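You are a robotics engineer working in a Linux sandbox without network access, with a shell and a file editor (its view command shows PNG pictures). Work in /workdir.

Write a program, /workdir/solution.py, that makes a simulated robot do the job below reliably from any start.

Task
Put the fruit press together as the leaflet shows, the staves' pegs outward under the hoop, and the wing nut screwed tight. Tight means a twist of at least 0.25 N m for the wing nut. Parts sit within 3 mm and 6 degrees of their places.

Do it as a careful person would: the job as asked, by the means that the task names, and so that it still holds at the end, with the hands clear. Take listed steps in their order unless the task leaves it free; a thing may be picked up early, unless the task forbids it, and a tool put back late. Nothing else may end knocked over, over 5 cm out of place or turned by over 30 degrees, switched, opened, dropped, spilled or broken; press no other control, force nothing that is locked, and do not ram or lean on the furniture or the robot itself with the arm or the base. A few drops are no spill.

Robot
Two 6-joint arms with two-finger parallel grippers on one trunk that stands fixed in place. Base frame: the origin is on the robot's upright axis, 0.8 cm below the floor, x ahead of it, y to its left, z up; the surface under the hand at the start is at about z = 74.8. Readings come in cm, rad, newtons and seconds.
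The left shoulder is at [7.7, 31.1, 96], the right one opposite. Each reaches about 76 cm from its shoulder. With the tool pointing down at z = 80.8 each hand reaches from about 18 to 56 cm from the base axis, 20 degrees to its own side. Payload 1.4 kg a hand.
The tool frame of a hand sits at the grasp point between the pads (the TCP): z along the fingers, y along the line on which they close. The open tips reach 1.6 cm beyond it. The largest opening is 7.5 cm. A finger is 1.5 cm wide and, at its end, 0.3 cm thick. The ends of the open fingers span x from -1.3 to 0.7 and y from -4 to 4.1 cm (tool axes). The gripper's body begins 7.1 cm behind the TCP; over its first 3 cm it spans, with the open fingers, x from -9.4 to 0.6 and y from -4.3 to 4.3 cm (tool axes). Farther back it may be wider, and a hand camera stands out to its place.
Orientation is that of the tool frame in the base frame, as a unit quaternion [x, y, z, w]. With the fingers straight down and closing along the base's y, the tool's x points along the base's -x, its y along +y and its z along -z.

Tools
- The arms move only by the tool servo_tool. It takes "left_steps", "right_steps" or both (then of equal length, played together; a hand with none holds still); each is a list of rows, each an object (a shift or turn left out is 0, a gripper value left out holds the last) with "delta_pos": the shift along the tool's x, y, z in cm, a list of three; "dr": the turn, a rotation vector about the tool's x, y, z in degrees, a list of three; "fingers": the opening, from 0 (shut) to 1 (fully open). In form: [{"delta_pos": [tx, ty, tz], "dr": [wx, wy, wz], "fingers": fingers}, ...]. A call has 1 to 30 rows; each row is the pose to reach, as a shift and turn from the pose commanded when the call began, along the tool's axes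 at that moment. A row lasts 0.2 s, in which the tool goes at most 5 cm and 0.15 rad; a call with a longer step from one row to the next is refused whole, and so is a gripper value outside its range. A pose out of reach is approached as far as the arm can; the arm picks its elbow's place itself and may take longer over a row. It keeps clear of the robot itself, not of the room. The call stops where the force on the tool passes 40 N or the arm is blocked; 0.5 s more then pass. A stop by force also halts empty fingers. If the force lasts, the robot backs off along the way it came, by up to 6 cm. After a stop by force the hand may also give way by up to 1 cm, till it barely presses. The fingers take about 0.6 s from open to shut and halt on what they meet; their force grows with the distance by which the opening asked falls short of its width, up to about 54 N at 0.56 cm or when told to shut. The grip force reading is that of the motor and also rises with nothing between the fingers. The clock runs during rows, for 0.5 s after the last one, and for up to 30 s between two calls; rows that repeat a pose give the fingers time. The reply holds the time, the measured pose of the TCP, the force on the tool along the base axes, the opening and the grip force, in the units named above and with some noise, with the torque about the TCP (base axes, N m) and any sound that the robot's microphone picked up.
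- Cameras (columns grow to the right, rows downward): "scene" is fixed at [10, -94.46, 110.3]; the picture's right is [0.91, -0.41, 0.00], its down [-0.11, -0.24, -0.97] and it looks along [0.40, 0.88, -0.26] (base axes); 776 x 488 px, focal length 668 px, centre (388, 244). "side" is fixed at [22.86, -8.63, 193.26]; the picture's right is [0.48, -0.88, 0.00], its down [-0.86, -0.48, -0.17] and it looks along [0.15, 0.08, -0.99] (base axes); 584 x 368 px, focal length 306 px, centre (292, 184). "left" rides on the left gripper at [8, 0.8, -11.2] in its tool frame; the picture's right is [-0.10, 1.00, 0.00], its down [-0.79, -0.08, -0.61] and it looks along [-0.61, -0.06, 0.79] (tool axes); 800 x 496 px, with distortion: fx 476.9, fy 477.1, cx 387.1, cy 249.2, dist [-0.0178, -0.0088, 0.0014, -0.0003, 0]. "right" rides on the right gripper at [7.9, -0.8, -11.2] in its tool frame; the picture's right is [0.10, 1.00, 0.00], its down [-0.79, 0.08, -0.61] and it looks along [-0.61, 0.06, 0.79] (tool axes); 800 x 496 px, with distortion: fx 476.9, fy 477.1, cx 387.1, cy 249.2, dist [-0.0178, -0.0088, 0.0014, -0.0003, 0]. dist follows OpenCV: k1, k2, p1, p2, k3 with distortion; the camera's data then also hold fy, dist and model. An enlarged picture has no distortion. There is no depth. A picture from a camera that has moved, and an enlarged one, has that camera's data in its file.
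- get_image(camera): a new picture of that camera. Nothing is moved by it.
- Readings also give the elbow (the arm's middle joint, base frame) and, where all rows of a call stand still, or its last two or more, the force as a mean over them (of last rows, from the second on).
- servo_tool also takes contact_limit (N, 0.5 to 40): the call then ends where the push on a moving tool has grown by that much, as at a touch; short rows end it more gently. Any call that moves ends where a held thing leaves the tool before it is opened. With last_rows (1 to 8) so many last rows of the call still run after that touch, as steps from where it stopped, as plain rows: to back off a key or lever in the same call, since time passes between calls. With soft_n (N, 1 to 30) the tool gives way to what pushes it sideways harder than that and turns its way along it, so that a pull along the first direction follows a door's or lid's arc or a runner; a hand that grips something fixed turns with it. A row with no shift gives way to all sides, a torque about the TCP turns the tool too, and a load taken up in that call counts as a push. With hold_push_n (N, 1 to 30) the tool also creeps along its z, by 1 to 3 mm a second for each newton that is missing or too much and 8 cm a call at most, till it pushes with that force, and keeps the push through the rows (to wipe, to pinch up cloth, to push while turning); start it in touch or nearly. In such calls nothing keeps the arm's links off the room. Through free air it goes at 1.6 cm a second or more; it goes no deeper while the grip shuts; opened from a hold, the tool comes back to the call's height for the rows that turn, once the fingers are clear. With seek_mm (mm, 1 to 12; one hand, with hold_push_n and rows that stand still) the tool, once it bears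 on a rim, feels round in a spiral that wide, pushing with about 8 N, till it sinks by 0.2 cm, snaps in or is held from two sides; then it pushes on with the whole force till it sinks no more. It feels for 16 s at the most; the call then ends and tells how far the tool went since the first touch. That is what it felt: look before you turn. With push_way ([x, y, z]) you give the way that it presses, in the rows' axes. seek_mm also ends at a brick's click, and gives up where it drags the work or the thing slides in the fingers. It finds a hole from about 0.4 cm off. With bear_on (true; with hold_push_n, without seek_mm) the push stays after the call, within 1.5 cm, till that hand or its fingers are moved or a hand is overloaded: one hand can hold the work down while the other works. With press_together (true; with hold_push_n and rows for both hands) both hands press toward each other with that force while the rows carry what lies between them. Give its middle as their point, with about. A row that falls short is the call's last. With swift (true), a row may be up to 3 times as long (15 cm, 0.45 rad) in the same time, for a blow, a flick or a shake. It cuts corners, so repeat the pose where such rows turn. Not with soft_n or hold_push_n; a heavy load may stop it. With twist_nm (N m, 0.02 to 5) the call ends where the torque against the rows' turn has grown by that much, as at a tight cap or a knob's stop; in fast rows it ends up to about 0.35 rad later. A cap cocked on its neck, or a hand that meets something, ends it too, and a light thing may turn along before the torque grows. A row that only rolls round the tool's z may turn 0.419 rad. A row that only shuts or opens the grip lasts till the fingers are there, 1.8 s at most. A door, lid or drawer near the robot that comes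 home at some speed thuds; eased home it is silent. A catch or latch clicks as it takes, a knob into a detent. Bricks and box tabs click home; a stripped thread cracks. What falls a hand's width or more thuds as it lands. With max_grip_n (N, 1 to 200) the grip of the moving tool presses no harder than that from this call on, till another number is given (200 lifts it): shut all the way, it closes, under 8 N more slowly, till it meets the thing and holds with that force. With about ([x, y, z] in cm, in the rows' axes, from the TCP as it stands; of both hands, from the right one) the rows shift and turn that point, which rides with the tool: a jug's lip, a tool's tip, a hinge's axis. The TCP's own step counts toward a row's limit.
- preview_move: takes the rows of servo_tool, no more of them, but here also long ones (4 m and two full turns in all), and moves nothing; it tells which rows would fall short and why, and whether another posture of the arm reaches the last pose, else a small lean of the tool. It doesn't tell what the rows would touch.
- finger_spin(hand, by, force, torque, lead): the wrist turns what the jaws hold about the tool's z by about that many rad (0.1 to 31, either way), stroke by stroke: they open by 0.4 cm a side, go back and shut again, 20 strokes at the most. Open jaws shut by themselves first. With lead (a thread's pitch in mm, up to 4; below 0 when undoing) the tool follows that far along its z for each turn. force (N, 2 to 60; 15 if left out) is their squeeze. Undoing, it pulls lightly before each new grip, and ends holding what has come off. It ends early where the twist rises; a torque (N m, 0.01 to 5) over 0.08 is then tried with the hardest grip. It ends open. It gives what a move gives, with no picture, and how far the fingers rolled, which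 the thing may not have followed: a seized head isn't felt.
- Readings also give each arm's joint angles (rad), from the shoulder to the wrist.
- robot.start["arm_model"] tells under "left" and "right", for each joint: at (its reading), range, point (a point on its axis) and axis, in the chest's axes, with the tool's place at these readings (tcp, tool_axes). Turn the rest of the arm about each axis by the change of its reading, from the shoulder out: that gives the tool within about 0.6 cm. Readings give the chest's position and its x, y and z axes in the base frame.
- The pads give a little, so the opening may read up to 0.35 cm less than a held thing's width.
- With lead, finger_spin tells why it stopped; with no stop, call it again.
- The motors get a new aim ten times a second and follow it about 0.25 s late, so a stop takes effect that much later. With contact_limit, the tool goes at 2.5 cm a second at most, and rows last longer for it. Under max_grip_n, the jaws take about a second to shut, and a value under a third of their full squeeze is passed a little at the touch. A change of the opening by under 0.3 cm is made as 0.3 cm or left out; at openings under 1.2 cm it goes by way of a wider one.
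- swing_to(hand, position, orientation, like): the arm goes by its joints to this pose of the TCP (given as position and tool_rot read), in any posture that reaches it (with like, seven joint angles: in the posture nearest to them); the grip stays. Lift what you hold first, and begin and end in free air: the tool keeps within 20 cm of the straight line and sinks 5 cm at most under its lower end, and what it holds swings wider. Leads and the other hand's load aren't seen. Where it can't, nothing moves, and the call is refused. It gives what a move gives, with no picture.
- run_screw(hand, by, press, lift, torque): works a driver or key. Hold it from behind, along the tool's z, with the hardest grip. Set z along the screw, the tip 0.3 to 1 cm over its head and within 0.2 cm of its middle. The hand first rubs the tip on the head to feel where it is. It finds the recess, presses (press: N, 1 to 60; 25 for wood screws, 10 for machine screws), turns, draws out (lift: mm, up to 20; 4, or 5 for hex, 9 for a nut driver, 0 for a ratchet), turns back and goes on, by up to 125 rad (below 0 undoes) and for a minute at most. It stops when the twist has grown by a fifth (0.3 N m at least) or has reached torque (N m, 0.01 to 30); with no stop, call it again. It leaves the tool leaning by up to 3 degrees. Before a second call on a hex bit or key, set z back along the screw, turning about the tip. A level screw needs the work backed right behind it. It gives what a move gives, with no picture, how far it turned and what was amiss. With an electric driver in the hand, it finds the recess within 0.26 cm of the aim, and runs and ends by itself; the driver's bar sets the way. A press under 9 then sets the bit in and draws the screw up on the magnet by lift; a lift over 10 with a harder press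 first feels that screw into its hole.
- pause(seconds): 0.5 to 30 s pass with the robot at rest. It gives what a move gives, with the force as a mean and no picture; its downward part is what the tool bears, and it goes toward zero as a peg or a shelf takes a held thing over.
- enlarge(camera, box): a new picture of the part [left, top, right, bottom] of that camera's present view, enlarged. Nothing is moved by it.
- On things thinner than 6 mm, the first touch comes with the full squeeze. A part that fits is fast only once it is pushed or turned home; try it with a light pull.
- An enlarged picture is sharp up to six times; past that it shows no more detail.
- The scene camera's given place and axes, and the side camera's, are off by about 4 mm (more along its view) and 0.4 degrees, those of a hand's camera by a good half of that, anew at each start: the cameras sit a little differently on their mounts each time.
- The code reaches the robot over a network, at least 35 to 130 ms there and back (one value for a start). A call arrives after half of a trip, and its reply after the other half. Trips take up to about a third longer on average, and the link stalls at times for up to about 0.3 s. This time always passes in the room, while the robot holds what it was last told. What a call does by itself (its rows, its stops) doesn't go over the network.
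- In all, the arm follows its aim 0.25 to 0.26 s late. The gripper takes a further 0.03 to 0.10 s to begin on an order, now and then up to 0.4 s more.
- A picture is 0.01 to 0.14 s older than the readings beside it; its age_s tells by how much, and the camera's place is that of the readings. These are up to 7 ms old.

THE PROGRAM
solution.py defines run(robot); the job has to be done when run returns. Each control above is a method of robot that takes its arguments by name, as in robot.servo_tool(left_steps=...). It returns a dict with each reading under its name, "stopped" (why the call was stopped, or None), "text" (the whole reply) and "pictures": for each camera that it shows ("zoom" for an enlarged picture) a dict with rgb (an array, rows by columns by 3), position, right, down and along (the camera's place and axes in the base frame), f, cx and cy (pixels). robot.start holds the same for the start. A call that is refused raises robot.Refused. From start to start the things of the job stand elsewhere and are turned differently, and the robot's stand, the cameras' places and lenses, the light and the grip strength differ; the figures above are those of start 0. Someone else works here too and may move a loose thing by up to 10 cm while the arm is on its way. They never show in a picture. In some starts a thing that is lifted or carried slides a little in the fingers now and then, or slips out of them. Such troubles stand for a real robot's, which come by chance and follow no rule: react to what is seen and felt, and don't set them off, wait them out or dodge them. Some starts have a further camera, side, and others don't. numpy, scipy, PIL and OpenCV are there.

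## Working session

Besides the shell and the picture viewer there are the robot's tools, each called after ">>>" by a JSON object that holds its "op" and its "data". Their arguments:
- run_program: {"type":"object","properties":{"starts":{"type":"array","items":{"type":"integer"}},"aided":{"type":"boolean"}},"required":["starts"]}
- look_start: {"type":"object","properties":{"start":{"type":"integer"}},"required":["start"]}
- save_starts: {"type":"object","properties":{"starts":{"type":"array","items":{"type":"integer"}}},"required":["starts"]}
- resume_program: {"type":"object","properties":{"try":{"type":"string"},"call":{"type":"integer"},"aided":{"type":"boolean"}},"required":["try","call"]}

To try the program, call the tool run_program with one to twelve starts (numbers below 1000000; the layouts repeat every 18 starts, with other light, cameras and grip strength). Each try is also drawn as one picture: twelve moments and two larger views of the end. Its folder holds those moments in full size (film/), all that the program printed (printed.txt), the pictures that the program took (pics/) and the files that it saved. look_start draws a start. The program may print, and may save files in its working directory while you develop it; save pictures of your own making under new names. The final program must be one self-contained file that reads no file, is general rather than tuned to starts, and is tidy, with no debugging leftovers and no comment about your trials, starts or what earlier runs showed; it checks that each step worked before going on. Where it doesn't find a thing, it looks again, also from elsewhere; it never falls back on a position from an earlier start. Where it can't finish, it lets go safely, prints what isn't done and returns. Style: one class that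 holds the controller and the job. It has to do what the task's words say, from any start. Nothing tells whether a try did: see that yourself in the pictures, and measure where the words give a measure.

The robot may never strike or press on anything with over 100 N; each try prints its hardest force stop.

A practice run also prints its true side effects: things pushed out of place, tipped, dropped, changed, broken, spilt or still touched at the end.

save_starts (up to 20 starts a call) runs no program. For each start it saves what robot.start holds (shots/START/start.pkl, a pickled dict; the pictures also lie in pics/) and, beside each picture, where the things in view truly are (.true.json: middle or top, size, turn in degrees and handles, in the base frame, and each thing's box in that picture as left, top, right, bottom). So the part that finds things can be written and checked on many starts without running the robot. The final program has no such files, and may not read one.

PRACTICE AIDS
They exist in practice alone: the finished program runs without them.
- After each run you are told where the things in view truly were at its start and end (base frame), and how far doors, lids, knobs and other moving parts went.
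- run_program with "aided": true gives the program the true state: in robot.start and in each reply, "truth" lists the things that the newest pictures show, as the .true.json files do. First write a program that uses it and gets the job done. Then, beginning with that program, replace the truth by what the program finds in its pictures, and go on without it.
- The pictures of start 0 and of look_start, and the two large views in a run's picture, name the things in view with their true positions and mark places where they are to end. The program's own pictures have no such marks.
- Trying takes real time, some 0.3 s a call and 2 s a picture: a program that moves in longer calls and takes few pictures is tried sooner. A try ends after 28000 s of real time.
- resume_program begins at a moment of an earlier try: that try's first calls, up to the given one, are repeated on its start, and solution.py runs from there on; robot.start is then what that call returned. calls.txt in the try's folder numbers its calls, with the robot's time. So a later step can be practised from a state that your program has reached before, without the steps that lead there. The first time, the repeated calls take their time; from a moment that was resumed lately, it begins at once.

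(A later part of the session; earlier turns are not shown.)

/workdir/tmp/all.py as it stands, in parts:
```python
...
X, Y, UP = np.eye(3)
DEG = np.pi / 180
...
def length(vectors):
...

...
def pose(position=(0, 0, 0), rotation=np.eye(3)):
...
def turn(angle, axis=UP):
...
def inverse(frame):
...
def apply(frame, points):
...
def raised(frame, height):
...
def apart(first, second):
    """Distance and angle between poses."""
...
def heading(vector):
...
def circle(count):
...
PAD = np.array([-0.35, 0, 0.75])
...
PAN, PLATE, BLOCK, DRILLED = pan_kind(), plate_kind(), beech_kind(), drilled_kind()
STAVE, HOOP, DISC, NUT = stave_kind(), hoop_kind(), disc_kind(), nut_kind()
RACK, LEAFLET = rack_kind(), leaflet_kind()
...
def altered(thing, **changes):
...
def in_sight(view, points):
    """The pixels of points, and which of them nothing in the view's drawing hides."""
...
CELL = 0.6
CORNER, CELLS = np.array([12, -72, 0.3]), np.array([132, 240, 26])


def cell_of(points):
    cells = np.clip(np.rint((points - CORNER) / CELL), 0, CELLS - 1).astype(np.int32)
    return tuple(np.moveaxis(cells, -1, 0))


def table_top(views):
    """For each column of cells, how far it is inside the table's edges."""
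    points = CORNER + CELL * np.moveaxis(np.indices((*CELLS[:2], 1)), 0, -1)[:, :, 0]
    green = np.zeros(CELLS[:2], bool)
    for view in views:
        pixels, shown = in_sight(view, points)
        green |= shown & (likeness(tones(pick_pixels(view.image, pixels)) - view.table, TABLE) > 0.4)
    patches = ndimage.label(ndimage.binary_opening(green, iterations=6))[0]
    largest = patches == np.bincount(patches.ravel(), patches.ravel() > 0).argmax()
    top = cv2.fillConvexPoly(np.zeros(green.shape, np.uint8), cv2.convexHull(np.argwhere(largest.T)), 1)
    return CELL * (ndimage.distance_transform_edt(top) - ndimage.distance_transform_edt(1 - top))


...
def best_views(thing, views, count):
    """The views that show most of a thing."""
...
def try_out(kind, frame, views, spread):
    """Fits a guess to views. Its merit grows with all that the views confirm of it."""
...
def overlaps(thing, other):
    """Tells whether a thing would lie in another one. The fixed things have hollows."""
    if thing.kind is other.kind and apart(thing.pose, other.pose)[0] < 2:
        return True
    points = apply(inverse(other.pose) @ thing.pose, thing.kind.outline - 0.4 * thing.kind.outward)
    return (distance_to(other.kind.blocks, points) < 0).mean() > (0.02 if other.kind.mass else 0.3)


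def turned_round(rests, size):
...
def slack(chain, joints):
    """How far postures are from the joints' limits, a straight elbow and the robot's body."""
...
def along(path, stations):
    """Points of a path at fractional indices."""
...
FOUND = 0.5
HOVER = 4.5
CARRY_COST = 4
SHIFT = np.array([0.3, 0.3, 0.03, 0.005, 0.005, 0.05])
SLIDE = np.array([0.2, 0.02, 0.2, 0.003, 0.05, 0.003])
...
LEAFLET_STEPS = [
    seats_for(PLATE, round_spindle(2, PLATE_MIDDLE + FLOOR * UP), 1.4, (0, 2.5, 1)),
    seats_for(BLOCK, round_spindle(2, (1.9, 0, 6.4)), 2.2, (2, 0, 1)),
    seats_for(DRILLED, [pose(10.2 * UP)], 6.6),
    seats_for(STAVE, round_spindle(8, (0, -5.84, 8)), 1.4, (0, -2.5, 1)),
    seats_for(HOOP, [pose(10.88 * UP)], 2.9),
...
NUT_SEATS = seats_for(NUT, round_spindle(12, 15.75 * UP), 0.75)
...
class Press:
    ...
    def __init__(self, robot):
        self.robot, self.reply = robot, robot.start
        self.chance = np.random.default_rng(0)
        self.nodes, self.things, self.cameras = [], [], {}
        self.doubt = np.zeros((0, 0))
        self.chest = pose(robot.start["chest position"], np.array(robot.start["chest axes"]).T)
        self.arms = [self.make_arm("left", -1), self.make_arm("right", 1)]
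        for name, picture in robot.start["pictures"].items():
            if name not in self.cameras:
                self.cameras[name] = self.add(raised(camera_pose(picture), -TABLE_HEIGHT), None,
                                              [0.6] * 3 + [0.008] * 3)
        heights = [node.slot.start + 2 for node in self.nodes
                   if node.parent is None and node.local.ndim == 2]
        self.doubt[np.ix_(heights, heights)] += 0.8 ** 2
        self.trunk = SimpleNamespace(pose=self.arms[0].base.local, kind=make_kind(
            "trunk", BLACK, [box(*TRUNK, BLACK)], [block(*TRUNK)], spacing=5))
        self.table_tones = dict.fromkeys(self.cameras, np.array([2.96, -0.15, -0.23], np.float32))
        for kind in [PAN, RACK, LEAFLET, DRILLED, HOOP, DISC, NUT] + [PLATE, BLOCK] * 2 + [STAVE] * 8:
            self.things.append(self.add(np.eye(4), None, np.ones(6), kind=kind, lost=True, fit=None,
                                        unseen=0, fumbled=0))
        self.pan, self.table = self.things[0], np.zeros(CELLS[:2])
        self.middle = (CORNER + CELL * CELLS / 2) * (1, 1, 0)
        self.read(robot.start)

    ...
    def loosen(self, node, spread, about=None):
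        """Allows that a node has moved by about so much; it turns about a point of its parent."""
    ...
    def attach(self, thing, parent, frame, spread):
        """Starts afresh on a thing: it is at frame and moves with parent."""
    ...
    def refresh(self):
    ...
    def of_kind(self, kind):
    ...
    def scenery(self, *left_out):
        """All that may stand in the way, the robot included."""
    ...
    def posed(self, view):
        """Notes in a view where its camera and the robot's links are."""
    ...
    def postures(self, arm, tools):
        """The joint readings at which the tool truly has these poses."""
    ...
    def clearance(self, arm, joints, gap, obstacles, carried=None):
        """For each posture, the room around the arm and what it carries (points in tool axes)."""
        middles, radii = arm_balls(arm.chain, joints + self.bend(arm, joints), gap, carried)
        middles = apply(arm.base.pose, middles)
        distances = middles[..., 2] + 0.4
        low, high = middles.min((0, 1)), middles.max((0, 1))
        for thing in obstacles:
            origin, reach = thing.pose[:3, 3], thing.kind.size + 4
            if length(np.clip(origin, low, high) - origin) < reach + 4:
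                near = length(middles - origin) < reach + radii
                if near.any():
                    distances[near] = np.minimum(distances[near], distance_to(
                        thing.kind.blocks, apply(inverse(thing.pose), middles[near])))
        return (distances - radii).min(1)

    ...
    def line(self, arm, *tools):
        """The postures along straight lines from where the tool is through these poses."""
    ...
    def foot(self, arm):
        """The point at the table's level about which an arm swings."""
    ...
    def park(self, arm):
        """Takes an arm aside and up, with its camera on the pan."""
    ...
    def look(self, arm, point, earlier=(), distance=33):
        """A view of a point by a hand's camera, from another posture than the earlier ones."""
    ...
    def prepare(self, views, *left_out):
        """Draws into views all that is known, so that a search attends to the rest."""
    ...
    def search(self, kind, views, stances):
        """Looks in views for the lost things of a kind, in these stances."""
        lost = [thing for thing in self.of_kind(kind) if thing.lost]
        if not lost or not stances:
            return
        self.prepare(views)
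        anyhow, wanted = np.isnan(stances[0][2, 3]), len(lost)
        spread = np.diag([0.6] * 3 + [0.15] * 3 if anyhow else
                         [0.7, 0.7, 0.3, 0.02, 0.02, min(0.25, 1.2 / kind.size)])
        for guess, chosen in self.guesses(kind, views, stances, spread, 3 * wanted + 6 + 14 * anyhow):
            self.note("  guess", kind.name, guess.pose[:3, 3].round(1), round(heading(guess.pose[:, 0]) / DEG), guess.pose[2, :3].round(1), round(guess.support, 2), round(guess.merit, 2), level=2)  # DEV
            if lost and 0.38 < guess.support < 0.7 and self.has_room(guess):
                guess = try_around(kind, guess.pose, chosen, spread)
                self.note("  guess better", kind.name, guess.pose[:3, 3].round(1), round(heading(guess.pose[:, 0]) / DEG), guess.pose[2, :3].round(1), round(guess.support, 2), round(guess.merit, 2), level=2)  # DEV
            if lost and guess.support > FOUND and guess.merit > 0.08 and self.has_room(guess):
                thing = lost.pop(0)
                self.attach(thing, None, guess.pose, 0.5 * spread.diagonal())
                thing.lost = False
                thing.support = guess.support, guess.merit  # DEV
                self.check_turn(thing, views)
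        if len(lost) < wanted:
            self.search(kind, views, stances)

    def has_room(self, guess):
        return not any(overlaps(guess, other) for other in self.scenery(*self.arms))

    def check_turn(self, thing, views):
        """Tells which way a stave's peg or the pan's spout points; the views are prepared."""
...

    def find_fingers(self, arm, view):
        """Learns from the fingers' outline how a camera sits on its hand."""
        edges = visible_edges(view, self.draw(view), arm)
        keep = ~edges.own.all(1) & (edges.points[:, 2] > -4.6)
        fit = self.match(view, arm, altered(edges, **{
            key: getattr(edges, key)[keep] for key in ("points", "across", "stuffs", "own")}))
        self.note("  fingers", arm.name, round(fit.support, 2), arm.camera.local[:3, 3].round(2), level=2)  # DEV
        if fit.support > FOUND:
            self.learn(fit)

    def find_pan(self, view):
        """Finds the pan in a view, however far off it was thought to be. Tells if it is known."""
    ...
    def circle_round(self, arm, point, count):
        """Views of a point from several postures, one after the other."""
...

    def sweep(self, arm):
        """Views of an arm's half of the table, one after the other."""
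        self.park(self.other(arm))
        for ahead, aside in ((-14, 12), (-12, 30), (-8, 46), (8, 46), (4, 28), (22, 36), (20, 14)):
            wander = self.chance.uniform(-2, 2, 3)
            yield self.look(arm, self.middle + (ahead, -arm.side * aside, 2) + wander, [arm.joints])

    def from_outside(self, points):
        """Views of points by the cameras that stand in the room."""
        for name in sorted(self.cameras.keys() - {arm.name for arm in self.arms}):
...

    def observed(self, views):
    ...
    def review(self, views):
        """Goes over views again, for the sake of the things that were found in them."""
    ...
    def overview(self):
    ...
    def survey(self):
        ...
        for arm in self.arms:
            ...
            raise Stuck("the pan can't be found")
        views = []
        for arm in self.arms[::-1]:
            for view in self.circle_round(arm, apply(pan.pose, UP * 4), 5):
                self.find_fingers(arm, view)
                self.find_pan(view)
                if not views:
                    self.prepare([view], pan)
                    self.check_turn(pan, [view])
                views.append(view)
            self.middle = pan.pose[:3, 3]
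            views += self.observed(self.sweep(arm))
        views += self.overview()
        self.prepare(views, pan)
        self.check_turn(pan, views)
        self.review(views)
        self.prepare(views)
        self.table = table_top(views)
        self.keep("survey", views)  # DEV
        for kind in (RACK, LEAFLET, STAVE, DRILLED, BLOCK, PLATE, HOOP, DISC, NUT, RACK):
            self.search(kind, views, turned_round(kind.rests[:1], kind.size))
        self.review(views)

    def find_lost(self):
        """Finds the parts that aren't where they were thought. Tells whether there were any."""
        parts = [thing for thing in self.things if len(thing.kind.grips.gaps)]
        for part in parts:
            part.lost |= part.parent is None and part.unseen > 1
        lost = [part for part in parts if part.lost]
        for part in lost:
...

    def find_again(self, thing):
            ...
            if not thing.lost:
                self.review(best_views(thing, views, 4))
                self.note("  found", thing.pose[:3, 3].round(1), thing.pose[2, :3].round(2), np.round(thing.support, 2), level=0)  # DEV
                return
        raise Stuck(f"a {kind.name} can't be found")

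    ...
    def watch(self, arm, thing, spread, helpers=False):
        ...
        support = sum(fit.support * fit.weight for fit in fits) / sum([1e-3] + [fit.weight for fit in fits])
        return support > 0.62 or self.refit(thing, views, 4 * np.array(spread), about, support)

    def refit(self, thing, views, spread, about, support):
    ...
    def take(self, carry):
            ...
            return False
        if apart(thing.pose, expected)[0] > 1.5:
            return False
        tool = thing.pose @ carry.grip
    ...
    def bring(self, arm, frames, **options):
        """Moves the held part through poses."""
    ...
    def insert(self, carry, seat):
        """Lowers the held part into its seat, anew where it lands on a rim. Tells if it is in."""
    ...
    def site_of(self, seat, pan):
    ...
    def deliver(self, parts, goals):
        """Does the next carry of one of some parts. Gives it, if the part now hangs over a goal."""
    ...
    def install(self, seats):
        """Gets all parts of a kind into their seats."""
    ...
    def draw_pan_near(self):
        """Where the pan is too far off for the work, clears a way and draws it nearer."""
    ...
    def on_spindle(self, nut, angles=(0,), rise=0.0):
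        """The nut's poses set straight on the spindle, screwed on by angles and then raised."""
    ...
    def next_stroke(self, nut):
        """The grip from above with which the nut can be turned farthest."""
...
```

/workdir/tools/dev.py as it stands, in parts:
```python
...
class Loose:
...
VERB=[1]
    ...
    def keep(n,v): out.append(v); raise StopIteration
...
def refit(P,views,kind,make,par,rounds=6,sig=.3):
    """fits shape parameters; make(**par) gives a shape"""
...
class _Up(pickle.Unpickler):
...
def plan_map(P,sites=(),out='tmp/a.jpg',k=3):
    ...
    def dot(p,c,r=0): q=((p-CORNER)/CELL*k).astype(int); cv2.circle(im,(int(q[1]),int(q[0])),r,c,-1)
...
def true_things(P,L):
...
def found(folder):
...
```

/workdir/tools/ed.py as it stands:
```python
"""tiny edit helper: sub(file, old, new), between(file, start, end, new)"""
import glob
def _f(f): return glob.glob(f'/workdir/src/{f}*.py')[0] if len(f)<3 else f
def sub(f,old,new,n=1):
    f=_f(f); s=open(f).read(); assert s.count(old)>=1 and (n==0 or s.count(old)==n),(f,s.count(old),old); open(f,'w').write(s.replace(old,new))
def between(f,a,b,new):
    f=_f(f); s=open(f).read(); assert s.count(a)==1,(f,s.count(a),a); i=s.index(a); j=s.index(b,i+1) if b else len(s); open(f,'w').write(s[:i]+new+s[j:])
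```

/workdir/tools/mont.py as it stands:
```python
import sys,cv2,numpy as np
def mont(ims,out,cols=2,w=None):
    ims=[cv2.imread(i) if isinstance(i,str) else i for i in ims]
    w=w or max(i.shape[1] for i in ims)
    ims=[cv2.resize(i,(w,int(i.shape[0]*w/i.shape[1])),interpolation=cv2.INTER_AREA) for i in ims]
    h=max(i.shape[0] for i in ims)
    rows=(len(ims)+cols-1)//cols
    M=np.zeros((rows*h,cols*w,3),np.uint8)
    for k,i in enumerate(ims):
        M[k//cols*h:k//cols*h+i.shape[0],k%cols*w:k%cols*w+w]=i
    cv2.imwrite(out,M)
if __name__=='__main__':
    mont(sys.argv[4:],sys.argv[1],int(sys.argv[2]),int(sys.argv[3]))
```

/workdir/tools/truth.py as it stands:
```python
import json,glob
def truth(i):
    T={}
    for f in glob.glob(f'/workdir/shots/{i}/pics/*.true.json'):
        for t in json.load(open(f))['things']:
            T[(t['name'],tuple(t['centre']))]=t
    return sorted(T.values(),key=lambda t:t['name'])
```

View /workdir/tmp/a.jpg

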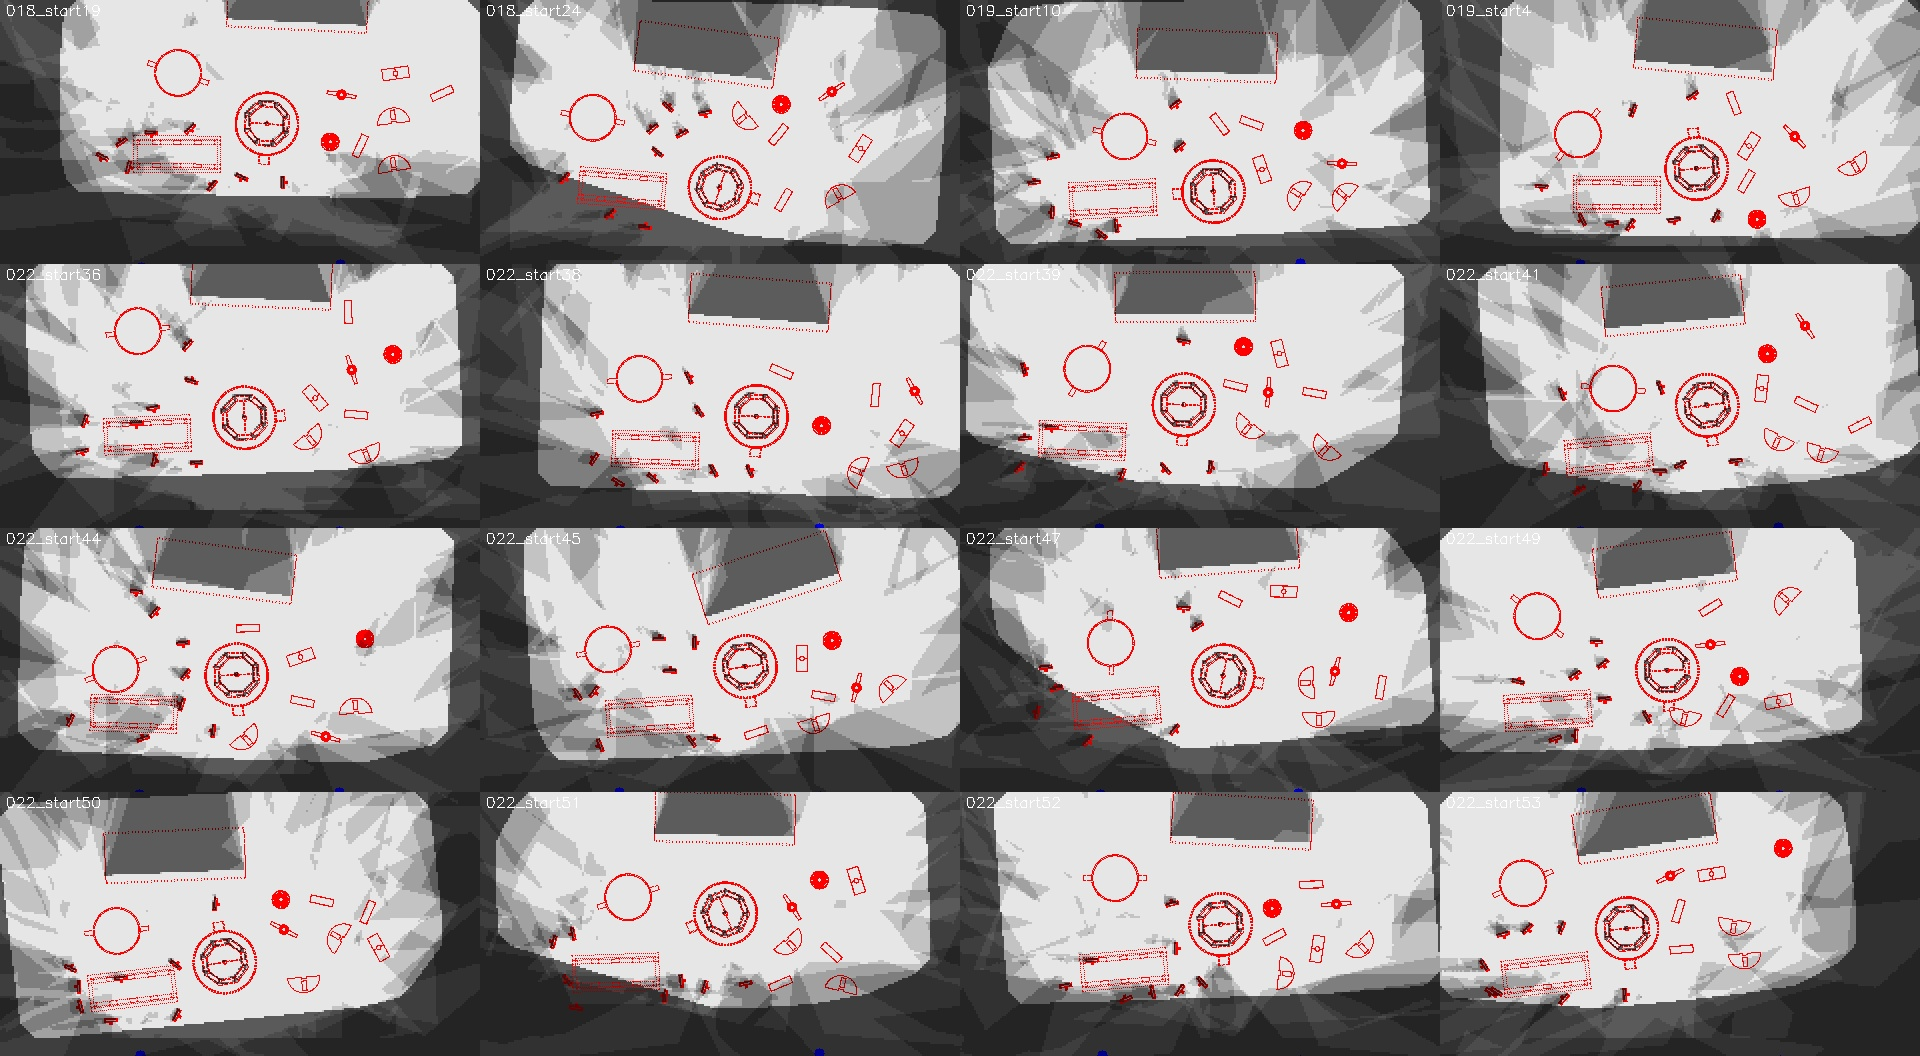

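```bash
cd /workdir && cat > tmp/e.py <<'E'
from ed import *
sub('d','''    if thing.kind is other.kind and apart(thing.pose, other.pose)[0] < 2:
        return True
''','')
sub('d','''def cell_of(points):''','''SPOTS = CORNER + CELL * np.moveaxis(np.indices((*CELLS[:2], 1)), 0, -1)[:, :, 0]


def cell_of(points):''')
sub('d','np.array([132, 240, 26])\n\n\nSPOTS','np.array([132, 240, 26])\nSPOTS')
sub('d','''    points = CORNER + CELL * np.moveaxis(np.indices((*CELLS[:2], 1)), 0, -1)[:, :, 0]
    green''','    green')
sub('d','''        pixels, shown = in_sight(view, points)
        green''','''        pixels, shown = in_sight(view, SPOTS)
        green''')
between('h','    def has_room','    def find_fingers','''    def doubled(self, thing):
        return any(other is not thing and not other.lost and apart(thing.pose, other.pose)[0] < 1.8
                   for other in self.of_kind(thing.kind))

    def has_room(self, guess):
        others = self.scenery(*self.arms)
        return not self.doubled(guess) and not any(overlaps(guess, other) for other in others)

    def turns_of(self, thing, views, count):
        """Fits of a thing turned to some directions, beginning with its present one."""
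        self.prepare(views, thing)
        views, spread = best_views(thing, views, 8 // count + 5), np.diag([0.3, 0.3, 0.2, 0.02, 0.02, 0.15])
        return [try_out(thing.kind, thing.pose @ turn(angle), views, spread) for angle in circle(count)]

    def check_spout(self, views):
        """Tells from views which way the pan's spout points."""
        pan, best = self.pan, max(self.turns_of(self.pan, views, 16), key=lambda guess: guess.merit)
        pan.local = pan.local @ turn(heading((inverse(pan.pose) @ best.pose)[:, 0]))
        self.loosen(pan, [0, 0, 0, 0, 0, 0.05])
        self.refresh()

    def check_peg(self, stave, views):
        """Weighs up on which side views show a stave's peg, and turns the stave round if need be."""
        own, other = self.turns_of(stave, views, 2)
        stave.peg = min(stave.peg, 1) + own.peg - other.peg
        self.note("  peg", round(own.peg, 2), round(other.peg, 2), round(stave.peg, 2), level=int(stave.peg > 0))  # DEV
        if stave.peg < 0:
            stave.local, stave.peg = stave.local @ turn(np.pi), -stave.peg
            self.refresh()

''')
sub('h','''                thing.lost = False
                thing.support = guess.support, guess.merit  # DEV
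                self.check_turn(thing, views)
''','''                thing.lost, thing.peg = False, 0
                thing.support = guess.support, guess.merit  # DEV
''')
between('h','    def sweep','    def from_outside','''    def sweep(self, arm, earlier=()):
        """Views of an arm's half of the table, each of what the views before it show least."""
        self.park(self.other(arm))
        spots = SPOTS + 4 * UP
        ahead, aside, _ = np.moveaxis(spots - self.middle, -1, 0)
        wanted = 3.0 * (np.abs(ahead) < 22) * (np.abs(arm.side * aside + 28) < 28) * (spots[..., 0] > 18)
        for _ in range(12):
            self.prepare(earlier)
            wanted = np.maximum(wanted - sum(in_sight(view, spots)[1] for view in earlier), 0)
            lack = ndimage.gaussian_filter(wanted ** 2, 6 / CELL)
            if lack.max() < 0.5:
                break
            spot = spots.reshape(-1, 3)[lack.argmax()]
            wanted -= 0.5 * (length(spots - spot) < 8)
            earlier = [self.look(arm, spot + self.chance.uniform(-2, 2, 3), [arm.joints])]
            self.note("  sweep", arm.name, spot[:2].round(), lack.max().round(1), level=2)  # DEV
            yield from earlier

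''')
between('h','        views = []\n        for arm in self.arms[::-1]:','    def find_lost','''        views = []
        for arm in self.arms[::-1]:
            for view in self.circle_round(arm, apply(pan.pose, UP * 4), 5):
                self.find_fingers(arm, view)
                self.find_pan(view)
                if not views:
                    self.check_spout([view])
                views.append(view)
        self.middle = pan.pose[:3, 3]
        for arm in self.arms:
            views += self.observed(self.sweep(arm, views))
        views += self.overview()
        self.check_spout(views)
        self.review(views)
        self.prepare(views)
        self.table = table_top(views)
        self.keep("survey", views)  # DEV
        for kind in (RACK, LEAFLET, STAVE, DRILLED, BLOCK, PLATE, HOOP, DISC, NUT, RACK):
            self.search(kind, views, turned_round(kind.rests[:1], kind.size))
        self.review(views)
        for stave in self.of_kind(STAVE):
            self.check_peg(stave, views)

''')
sub('h',"part.lost |= part.parent is None and part.unseen > 1","part.lost |= part.parent is None and (part.unseen > 1 or self.doubled(part))")
sub('h','''                self.review(best_views(thing, views, 4))
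''','''                self.review(best_views(thing, views, 4))
                if kind is STAVE:
                    self.check_peg(thing, views)
''')
sub('f',"unseen=0, fumbled=0))","unseen=0, fumbled=0, peg=0))")
sub('k','''        self.prepare(views, pan)
        self.check_turn(pan, views)
''','''        self.check_spout(views)
''')
sub('j','''        return support > 0.62 or self.refit(thing, views, 4 * np.array(spread), about, support)
''','''        seen = support > 0.62 or self.refit(thing, views, 4 * np.array(spread), about, support)
        if seen and thing.kind is STAVE and thing is not arm.load:
            self.check_peg(thing, views)
        return seen
''')
sub('j',"        if apart(thing.pose, expected)[0] > 1.5:\n","        if np.dot(apart(thing.pose, expected), (1, 1.5)) > 1.7:\n")
E
./py tmp/e.py
cat > tools/virt.py <<'E'
"""a kinematic stand-in for the robot"""
from dev import *
def virtual(P):
    def follow(arm,path,gap=None,**k):
        if gap is not None: arm.gap=gap
        arm.joints=arm.command=np.array(path)[-1]; P.refresh(); P.moves+=1; return True
    P.moves=0; P.follow=follow
    return P
E
cat > tmp/t4.py <<'E'
from virt import *
ims=[]
for f in sorted(glob.glob('tmp/fd_*.pkl'))[::2]:
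    f=f[7:-4]; P,views=found(f); virtual(P); lost=[t.lost for t in P.things]
    for t in P.things[1:]: t.lost=True
    tpl={a.name:next(v for v in views if v.camera is a.camera) for a in P.arms}
    P.picture=lambda n:P.posed(altered(tpl[n]))
    views=views[:5]+views[12:17]
    for arm in P.arms:
        n=len(views); views+=list(P.sweep(arm,views)); print(f,arm.name,len(views)-n,end=' ')
    print()
    for t,l in zip(P.things,lost): t.lost=l
    P.prepare(views)
    seen=sum(in_sight(v,SPOTS+4*UP)[1].astype(int) for v in views if v.camera.parent)
    im=plan_map(P,out=None,k=2).copy(); s=cv2.resize(seen.astype(np.uint8),None,fx=2,fy=2,interpolation=0)[::-1,::-1]
    im=(im*(0.4+0.15*np.minimum(s,4))[...,None]).astype(np.uint8); cv2.putText(im,f,(5,15),0,.5,(255,255,255)); ims.append(im)
cv2.imwrite('tmp/a.jpg',np.vstack([np.hstack(ims[i:i+4]) for i in range(0,8,4)]))
E
time ./py tmp/t4.py
```

```text
018_start19 left 4 018_start19 right 4 
019_start10 left 5 019_start10 right 1 
022_start36 left 4 022_start36 right 4 
022_start39 left 4 022_start39 right 2 
022_start44 left 4 022_start44 right 5 
022_start47 left 3 022_start47 right 4 
022_start50 left 4 022_start50 right 5 
022_start52 left 5 022_start52 right 5 
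real	0m10.856s
user	0m10.597s
sys	0m0.165s
```

View /workdir/tmp/a.jpg

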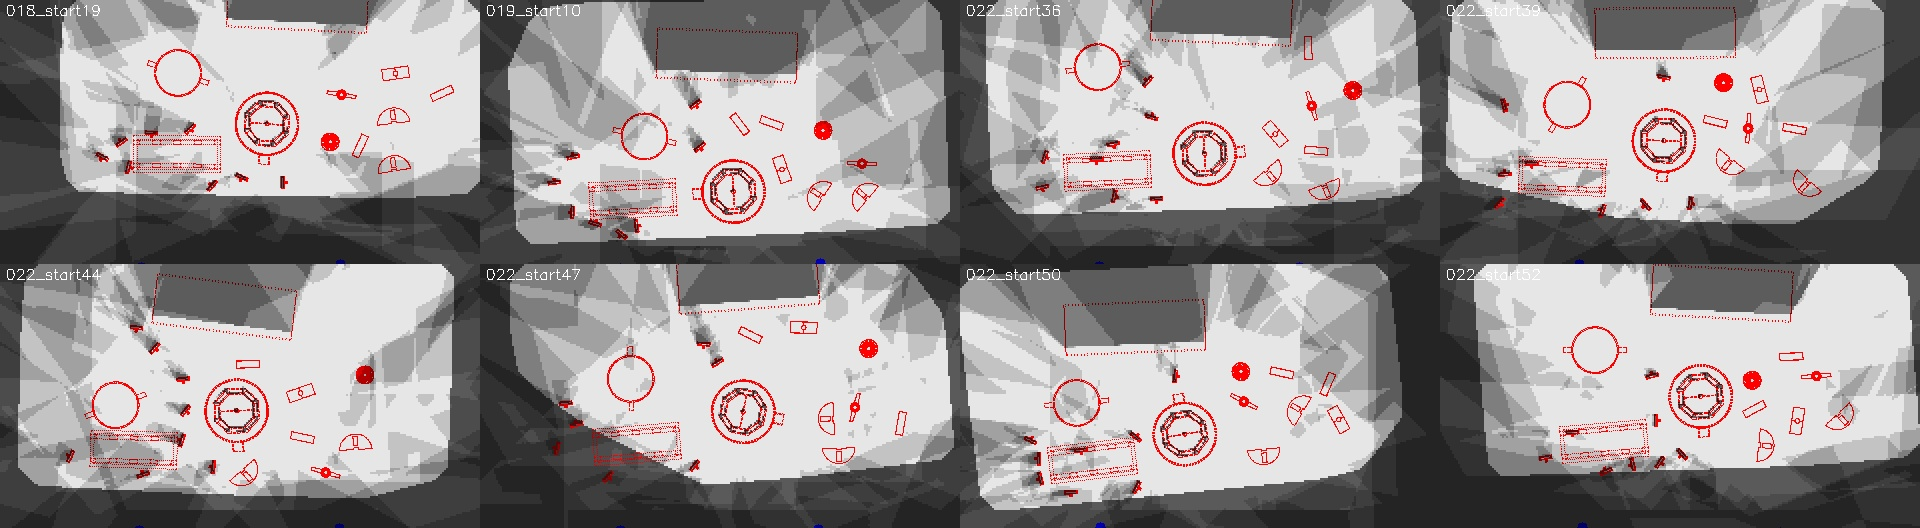

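```bash
cd /workdir && cat > tmp/e.py <<'E'
from ed import *
sub('h','''        wanted = 3.0 * (np.abs(ahead) < 22) * (np.abs(arm.side * aside + 28) < 28) * (spots[..., 0] > 18)
''','''        wanted = 4.0 * (np.abs(ahead + 2) < 24) * (np.abs(arm.side * aside + 30) < 30) * (spots[..., 0] > 16)
''')
E
./py tmp/e.py; time ./py tmp/t4.py
```

```text
018_start19 left 9 018_start19 right 7 
019_start10 left 12 019_start10 right 7 
022_start36 left 10 022_start36 right 9 
022_start39 left 10 022_start39 right 7 
022_start44 left 10 022_start44 right 10 
022_start47 left 9 022_start47 right 7 
022_start50 left 12 022_start50 right 12 
022_start52 left 10 022_start52 right 8 
real	0m13.613s
user	0m13.374s
sys	0m0.224s
```

View /workdir/tmp/a.jpg

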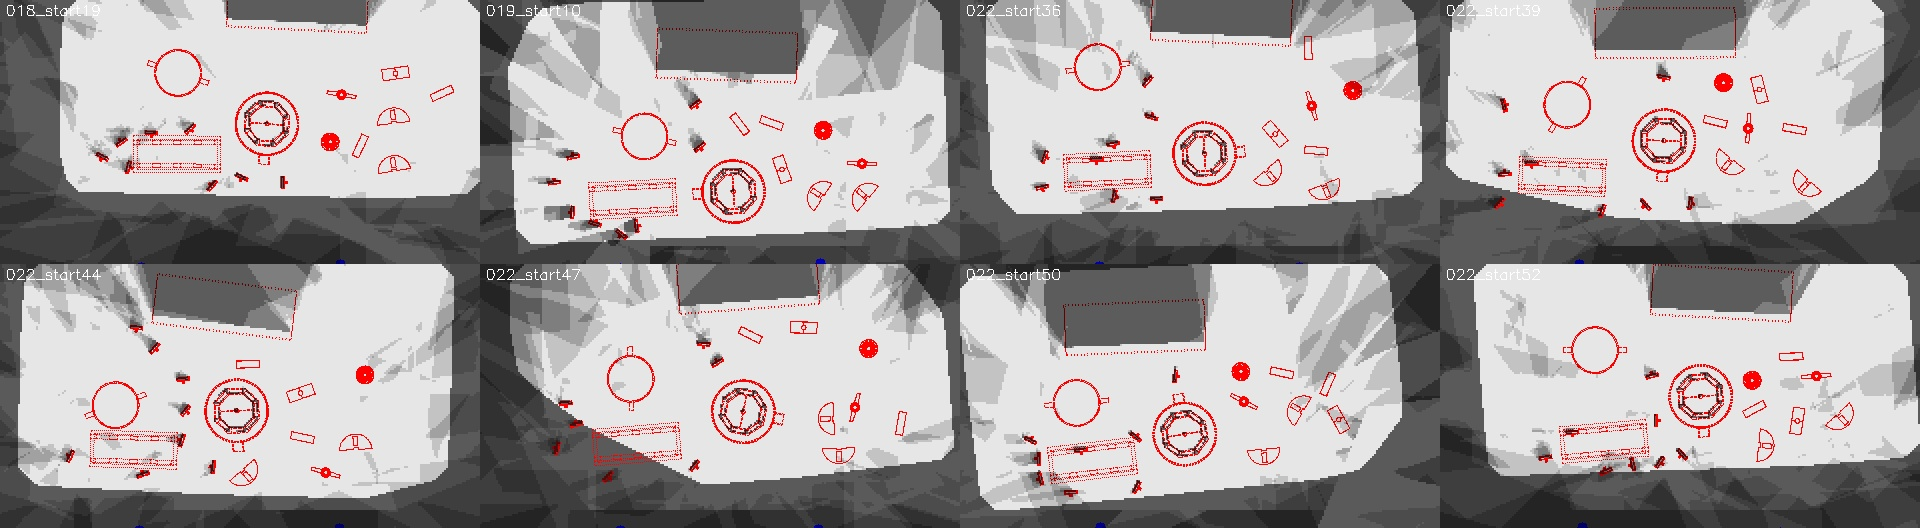

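```bash
cd /workdir && cat > tmp/e.py <<'E'
from ed import *
sub('g',"distances = middles[..., 2] + 0.4","distances = middles[..., 2] - self.floor")
sub('f',"        self.middle = (CORNER + CELL * CELLS / 2) * (1, 1, 0)\n","        self.middle, self.floor = (CORNER + CELL * CELLS / 2) * (1, 1, 0), TALLEST_PART\n")
sub('h','''            self.check_peg(stave, views)

    def find_lost''','''            self.check_peg(stave, views)
        self.floor = -0.4

    def find_lost''')
sub('e',"HOVER = 4.5\n","HOVER = 4.5\nTALLEST_PART = 10\n")
E
./py tmp/e.py
cat > tools/virt.py <<'E'
"""a kinematic stand-in for the robot"""
from dev import *
def virtual(P):
    P.floor=-.4; P.moves=0; P.out=[]
    for t in P.things: t.peg=1; t.unseen=0
    def follow(arm,path,gap=None,**k):
        if gap is not None: arm.gap=gap
        path=np.vstack([arm.joints,path]); fine=along(path,np.linspace(0,len(path)-1,max(30,len(path))))
        s=slack(arm.chain,fine).min()
        if s<0.0: P.out.append('SLACK%.2f(%s)'%(s,sys._getframe(1).f_code.co_name+'<'+sys._getframe(2).f_code.co_name))
        arm.joints=arm.command=path[-1]; P.refresh(); P.moves+=1; return True
    P.follow=follow
    take=P.take
    def _take(c):
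        P.carry=c; r=take(c); P.out.append('%s%s%s'%(c.arm.name[0].upper(),c.thing.kind.name[:2],'%d'%c.cost if r else '!FAIL')); return r
    P.take=_take
    def set_gap(arm,gap,*a,**k): arm.gap=P.carry.gap-.1 if gap==0 else gap; return True
    P.set_gap=set_gap; P.relax=lambda a:None; P.watch=lambda *a,**k:True
    route=P.route
    def _route(arm,goal):
        r=route(arm,goal)
        if r is None: P.out.append('NOROUTE(%s)'%sys._getframe(2).f_code.co_name)
        return r
    P.route=_route
    release=P.release
    def _release(c,parent):
        P.bring(c.arm,raised(c.thing.pose,.33)[None]); release(c,parent)
    P.release=_release
    def drag(c,place):
        P.bring(c.arm,pose(place,P.pan.pose[:3,:3])[None]); P.attach(P.pan,None,P.pan.pose,SHIFT); c.arm.load=None; c.arm.gap=4
        P.follow(c.arm, P.line(c.arm, raised(c.arm.pose, 1) @ pose(-5 * UP))); P.out.append('pan@%d,%d'%tuple(place[:2]))
    P.drag=drag
    def again(t): t.lost=False; P.out.append('SWIVELLED')
    P.find_again=again
    return P
def fixed(f):
    P,views=found(f); L=int(f.split('start')[1])
    if L!=49:
        for t,s in zip(P.of_kind(STAVE),[t for t in true_things(P,L) if t.kind is STAVE]): t.local=s.pose; t.lost=False
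    P.refresh(); return virtual(P)
def job(P):
    P.draw_pan_near()
    for seats in LEAFLET_STEPS: P.install(seats)
    nut=P.of_kind(NUT)[0]
    for _ in range(5):
        c=P.deliver([nut],[P.site_of(s,P.pan.pose) for s in NUT_SEATS])
        if c: break
    P.insert(c,NUT_SEATS[c.goal]); P.bring(c.arm,P.on_spindle(nut,[.4,.8])); P.release(c,P.pan)
    for _ in range(3):
        c=P.next_stroke(nut); P.take(c); P.out[-1]+='/%.1f'%c.angle; P.bring(c.arm,P.on_spindle(nut,np.linspace(0,c.angle,14),-.33)); P.release(c,P.pan)
E
cat > exp/t_virt.py <<'E'
from virt import *
import traceback
VERB[0]=int(os.environ.get('V',-1))
for f in sys.argv[1:]:
    P=fixed(f); t=time.time(); p0=P.pan.pose[:2,3].round()
    try: job(P)
    except Stuck as e: P.out.append('STUCK '+str(e))
    except Exception: traceback.print_exc()
    print('L%d'%(int(f.split('start')[1])%18),p0,'%ds'%(time.time()-t),' '.join(P.out),flush=True)
E
cat > virt_all <<'E'
#!/bin/bash
F=($(ls /workdir/tmp/fd_*.pkl | sed 's/.*fd_//; s/.pkl//')); n=$((${#F[@]}/2))
./py exp/t_virt.py ${F[@]:0:$n} > tmp/o1.txt 2>&1 & ./py exp/t_virt.py ${F[@]:$n} > tmp/o2.txt 2>&1; wait; cat tmp/o1.txt tmp/o2.txt | cut -c1-420
E
chmod +x virt_all; ./virt_all
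```

```text
L1 [54. -8.] 21s Rst4 Rpa4 pan@43,-12 Rha4 Rha13 Rha8 Rbe5 Rbe12 Rbe5 SWIVELLED Rdr7 Rst5 Rst6 Rst6 Lst10 Lst11 Lst15 Rst5 Lst14 Rst5 Lst16 Rst5 STUCK no hand can get the hoop to its place
L6 [35.  0.] 18s Rha5 Lha14 Lha5 Rbe6 Rbe6 Rdr4 Lst6 Lst6 Lst7 Lst9 Lst6 Lst9 Lst12 Lst14 Rst6 Lho9 Rdi7 Rwi7 Rwi0/0.8 Rwi0/0.8 Lwi0/0.8
L10 [34. -4.] 22s Rha5 Rha7 Rbe10 Rbe5 Rbe10 Rbe6 Rdr4 Lst7 Lst8 Lst8 Lst9 Lst11 Lst11 Lst13 Rst6 Rst14 Rst5 Lho9 Rdi5 Rwi4 Rwi-1/1.8 Rwi-2/3.1 Rwi-2/3.1
L4 [41. -5.] 28s Rst4 Rpa4 pan@36,-5 Rha8 Rha12 Rha8 Rbe5 Rbe10 Rbe5 Rdr4 Rst5 Rst7 Rst7 Lst8 Lst12 Lst14 Lst10 Lst14 Rst5 Lst12 Lst6 Lho8 Rdi5 Rwi4 Rwi0/1.1 Rwi-1/1.5 Rwi0/0.0
L0 [45. -1.] 7s Rha4 Rpa4 pan@38,-5 Rha9 Rha9 Rha5 Rbe6 STUCK no hand can get the beech block to its place
L2 [ 45. -11.] 23s Rst4 Rpa4 pan@38,-8 Rha6 Rha9 Rbe9 Rbe5 Rbe10 Rbe5 Rdr4 Rst5 Rst6 Rst7 Rst7 Lst9 Lst11 Lst12 Lst14 Rst6 Lho9 Rdi5 Rwi5 Rwi-2/2.4 Rwi-2/3.1 Rwi-2/3.1
L3 [49.  5.] 19s Lst4 Lpa4 pan@38,11 Rha9 Rha10 Lha5 Rbe11 Lbe6 Rbe11 Lbe6 Rdr5 Lst4 Lst6 Lst6 Lst6 Lst6 Lst6 Lst7 Lst15 Lst5 Lho8 Rdi8 Rwi6 Lwi-2/3.1 Lwi-2/3.1 Lwi-2/3.1
L5 [49. -8.] 17s Rpa4 pan@42,-10 Rha9 Rha4 Rha11 Rha8 Rbe5 Rbe5 Rdr4 Rst5 Rst6 Rst6 Rst6 Rst9 Lst8 Lst6 Lst7 SLACK-0.03(release<_release) SLACK-0.03(travel<take) Lho9 Rdi7 Rwi7 Rwi-2/2.7 Rwi-2/3.1 Rwi-2/3.1
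L8 [47.  1.] 25s Rha4 Rpa4 pan@36,-3 Rha4 Rha9 Rbe6 Rbe17 Rdr4 Rst6 Lst6 Lst8 Lst10 Lst10 Lst11 Lst13 Rst5 Lst15 Lst6 Lho9 Rdi6 Rwi4 Rwi-1/1.9 Rwi-2/3.1 Rwi-2/3.1
L9 [50. -8.] 26s Rbe4 Rpa4 pan@37,-7 Rha4 Rha12 Rha8 Rbe5 Rbe5 Rdr4 Rst5 Rst6 Lst9 Lst10 Lst11 Rst11 Lst14 Lst15 Rst5 Lho9 Rdi6 Rwi4 Rwi-1/2.0 Rwi-2/3.1 Rwi-2/3.1
L11 [47. -7.] 22s Rpa4 pan@36,-4 Rha5 Rha11 Rha8 Rbe6 Rbe15 Rbe5 SWIVELLED Rdr7 Rst6 Lst7 Lst9 Lst9 Lst10 Lst11 Lst14 Rst5 Rst18 Rst5 Lho8 Rdi8 Rwi4 Rwi-1/2.1 Rwi-2/3.1 Rwi-2/3.1
L13 [48.  4.] 18s Lha4 Lst5 Lpa4 pan@35,3 Lha9 Lha4 Rha20 Rha9 Rbe7 Lbe16 Lbe6 Rdr4 Lst5 Lst6 Lst6 Lst5 Lst5 Lst6 Lst7 Lst12 Lho8 Rdi6 Rwi6 Lwi-2/3.0 Lwi-3/3.1 Lwi-3/3.1
L14 [40.  5.] 15s Lpa4 pan@33,0 Rha5 Rha10 Rbe10 Rbe6 Rbe9 Rdr4 Lst5 Lst6 Lst5 Lst6 Lst5 Lst6 Lst6 Lst8 Lho8 Rdi7 Rwi4 Lwi-2/3.1 Lwi-2/3.1 Lwi-2/3.1
L15 [55. -2.] 23s Lst4 Rst4 Rpa4 pan@38,-3 Rha5 Rha8 Rbe6 Rbe8 Rdr5 Rst6 Rst7 Lst8 Rst8 Lst10 Lst12 Rst8 Lst12 Rst7 Lst8 Lho9 Rdi7 Rwi4 Rwi-1/2.1 Rwi-2/3.1 Rwi-2/3.1
L16 [51. -6.] 23s Rbe4 Rpa4 pan@40,-10 Rha5 Rha8 Rbe9 Rbe5 Rbe16 Rdr4 Rst5 Rst6 Rst7 Lst10 Lst10 Lst10 Lst11 Rst15 Rst5 Lho22 Lho8 Rdi6 Rwi6 Rwi-1/1.6 Rwi0/0.8 Rwi-1/1.5
L17 [50. 16.] 23s Lst4 Lpa4 pan@39,15 Rha9 Lha5 Rha8 Lbe10 Lbe5 Lbe11 Lbe5 SWIVELLED Rdr7 Lst5 Lst5 Lst5 Lst6 Lst5 Lst5 Lst6 Lst7 Lho22 Lho6 SWIVELLED SWIVELLED SWIVELLED SWIVELLED SWIVELLED SWIVELLED SWIVELLED SWIVELLED SWIVELLED SWIVELLED STUCK a disc isn't in its place
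```

```bash
cd /workdir && cat > tmp/t4.py <<'E'
from virt import *
P=fixed('022_start36'); arm=P.arms[1]; c=arm.chain
print(c.limits.T, c.points, c.tool)
for f in sorted(glob.glob('tmp/fd_*.pkl')):
    Q=fixed(f[7:-4]); print(f[7:-4],[ (a.offsets.local/DEG).round(1).tolist() for a in Q.arms], {t.kind.name[:3]:round(min(length((t.pose[:3,3]-Q.foot(a))[:2]) for a in Q.arms)) for t in Q.things[3:] if min(length((t.pose[:3,3]-Q.foot(a))[:2]) for a in Q.arms)>52})
arm.offsets.local[:]=0
rs=np.arange(10,80,.25)
for z in (1,2,4,6,9,12,16,18,20,21,23):
    row=[]
    for s in (0,5,10,20,30,45,60,70,80,90):
        T=np.array([pose(P.foot(arm)+(r,0,z))@turn(np.pi-s*DEG,Y)@pose(-PAD) for r in rs]); q=P.postures(arm,T); ok=slack(c,q)>.04
        row.append('%d:%.0f-%.1f'%(s,rs[ok].min(),rs[ok].max()) if ok.any() else '-')
        if s==0 and ok.any(): last=q[ok][-1]
    print(z,row,last.round(2))
E
./py tmp/t4.py
```

```text
[[-2.583 -1.536  0.035 -1.536  0.035 -2.059]
 [ 3.019  2.059  3.054  1.536  3.107  2.059]] [[  6.   -30.    -4.09]
 [  7.73 -29.     0.  ]
 [ 13.09 -25.9   25.66]
 [ 34.91 -13.28  26.6 ]
 [ 38.42 -11.25  19.25]
 [ 35.02 -13.17  15.67]] [[ -1.     -0.014   0.006  30.7  ]
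 [ -0.013   1.      0.018 -12.99 ]
 [ -0.006   0.018  -1.      2.54 ]
 [  0.      0.      0.      1.   ]]
018_start19 [[0.0, -0.1, -0.2, -0.9, 0.7, -0.8], [-0.0, -0.3, 0.2, 0.6, -0.6, -1.0]] {'dri': 65, 'hoo': 65, 'win': 56, 'hal': 52, 'bee': 64}
018_start24 [[0.1, 0.0, 0.4, -1.2, 1.7, 1.0], [0.0, 0.3, -0.1, -0.8, -0.1, 1.7]] {'dis': 56, 'win': 58, 'hal': 55, 'sta': 56}
019_start10 [[0.2, -0.3, 0.6, -0.8, 0.8, 2.8], [0.1, 0.2, -1.0, 5.3, 1.1, 0.1]] {'bee': 53, 'sta': 59}
019_start4 [[-0.5, -0.5, -0.3, 1.0, -0.8, -0.8], [-0.2, -0.1, -0.1, -2.8, -1.8, -5.1]] {'bee': 57, 'sta': 63}
022_start36 [[0.0, -0.4, -0.4, 0.7, 0.1, 2.0], [0.2, 0.2, -0.3, -0.1, 0.5, -1.1]] {'hoo': 65, 'dis': 60, 'win': 54, 'bee': 71, 'sta': 52}
022_start38 [[-0.2, 0.1, -0.7, 1.7, -0.5, 0.8], [-0.4, -0.0, -0.8, 3.3, -0.7, -3.0]] {'win': 55, 'bee': 54, 'sta': 55}
022_start39 [[-0.5, -0.5, -0.3, 1.5, -1.7, -2.2], [0.3, -0.2, -0.5, -2.4, 0.6, 1.6]] {'dri': 60, 'hoo': 53, 'dis': 64, 'bee': 53, 'sta': 66}
022_start41 [[-0.3, 0.2, -0.0, -2.5, -2.0, -3.4], [0.4, -0.2, -0.4, 1.9, 3.9, -0.0]] {'dis': 57, 'win': 66, 'sta': 54}
022_start44 [[0.1, -0.5, -0.5, 0.8, 1.1, 2.1], [0.3, 1.0, -0.3, 2.3, 1.0, 1.5]] {'bee': 61, 'sta': 66}
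022_start45 [[-0.2, -0.2, -0.5, -0.5, -2.0, 2.0], [0.3, -0.5, 0.0, -3.8, 2.1, 0.1]] {'dis': 52, 'sta': 52}
022_start47 [[-0.4, -0.3, -0.7, 1.3, -0.0, -5.0], [-0.6, -0.6, -0.2, 1.5, -2.2, -3.6]] {'dri': 66, 'dis': 61, 'bee': 67, 'sta': 63}
022_start49 [[-0.1, 0.1, -0.2, 0.8, 0.3, -1.9], [-0.0, 0.0, -0.3, -1.0, 1.1, 2.9]] {'hoo': 60, 'win': 55, 'hal': 64, 'bee': 65}
022_start50 [[-0.3, 0.5, -0.5, 4.0, -1.6, -1.5], [0.0, 0.3, -0.5, -1.7, 0.0, -1.5]] {'dis': 57, 'bee': 54, 'sta': 55}
022_start51 [[-0.0, -0.1, -0.2, -3.0, -1.1, 1.2], [-0.1, 0.4, -1.0, 6.0, 1.2, -1.5]] {'dri': 58, 'hoo': 55, 'dis': 57}
022_start52 [[0.2, -0.0, -0.6, 4.2, 3.7, 3.7], [0.1, -0.3, -0.1, -1.2, 0.2, -1.2]] {'hoo': 58, 'win': 53, 'bee': 58, 'sta': 55}
022_start53 [[0.4, -0.1, -0.1, -2.3, 1.5, -3.0], [-0.4, -0.3, -0.3, -1.7, -1.4, 0.6]] {'dri': 65, 'hoo': 61, 'dis': 69, 'win': 66, 'bee': 58}
1 ['0:19-48.5', '5:20-50.5', '10:24-52.8', '20:26-57.0', '30:28-61.5', '45:33-67.2', '60:37-72.0', '70:43-74.0', '80:52-75.0', '90:60-74.8'] [-0.    1.32  0.58  1.24  1.57 -0.  ]
2 ['0:19-48.2', '5:20-50.5', '10:21-52.5', '20:26-57.0', '30:28-61.2', '45:33-67.2', '60:38-72.0', '70:42-74.0', '80:52-75.2', '90:60-75.2'] [-0.    1.28  0.61  1.25  1.57 -0.  ]
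4 ['0:19-48.0', '5:20-50.2', '10:21-52.2', '20:22-56.8', '30:28-61.0', '45:32-67.2', '60:38-72.0', '70:40-74.2', '80:50-75.5', '90:59-75.8'] [-0.    1.24  0.61  1.29  1.57 -0.  ]
6 ['0:18-47.8', '5:20-49.8', '10:21-52.0', '20:22-56.5', '30:25-60.8', '45:32-67.0', '60:38-72.0', '70:40-74.5', '80:49-76.0', '90:58-76.2'] [-0.    1.21  0.59  1.34  1.57 -0.  ]
9 ['0:18-47.0', '5:20-49.0', '10:20-51.2', '20:22-55.8', '30:24-60.2', '45:30-66.5', '60:37-72.0', '70:40-74.5', '80:46-76.2', '90:56-76.8'] [-0.    1.15  0.6   1.39  1.57 -0.  ]
12 ['0:18-46.0', '5:20-48.2', '10:20-50.2', '20:22-54.8', '30:24-59.5', '45:28-66.0', '60:36-71.5', '70:40-74.5', '80:42-76.2', '90:54-77.2'] [-0.    1.07  0.63  1.44  1.57 -0.  ]
16 ['0:18-44.0', '5:19-46.8', '10:20-48.8', '20:22-53.5', '30:24-58.0', '45:24-65.0', '60:34-71.0', '70:38-74.0', '80:42-76.2', '90:48-77.5'] [-0.    0.94  0.71  1.49  1.57 -0.  ]
18 ['0:16-42.2', '5:18-45.5', '10:20-48.0', '20:22-52.5', '30:24-57.2', '45:24-64.2', '60:31-70.5', '70:37-73.8', '80:41-76.0', '90:44-77.5'] [-0.    0.84  0.82  1.48  1.57 -0.  ]
20 ['0:13-40.2', '5:16-44.0', '10:18-47.0', '20:22-51.5', '30:23-56.2', '45:24-63.5', '60:28-69.8', '70:36-73.2', '80:40-75.8', '90:43-77.2'] [-0.    0.73  0.92  1.49  1.57 -0.  ]
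21 ['0:10-39.2', '5:14-43.0', '10:17-46.2', '20:21-51.0', '30:23-55.8', '45:24-63.0', '60:24-69.5', '70:34-73.0', '80:40-75.8', '90:42-77.2'] [-0.    0.69  0.97  1.49  1.57 -0.  ]
23 ['0:10-36.2', '5:10-40.8', '10:10-44.8', '20:19-49.8', '30:22-54.8', '45:24-62.2', '60:24-68.8', '70:32-72.5', '80:38-75.2', '90:42-77.0'] [-0.    0.55  1.11  1.49  1.57 -0.  ]
```

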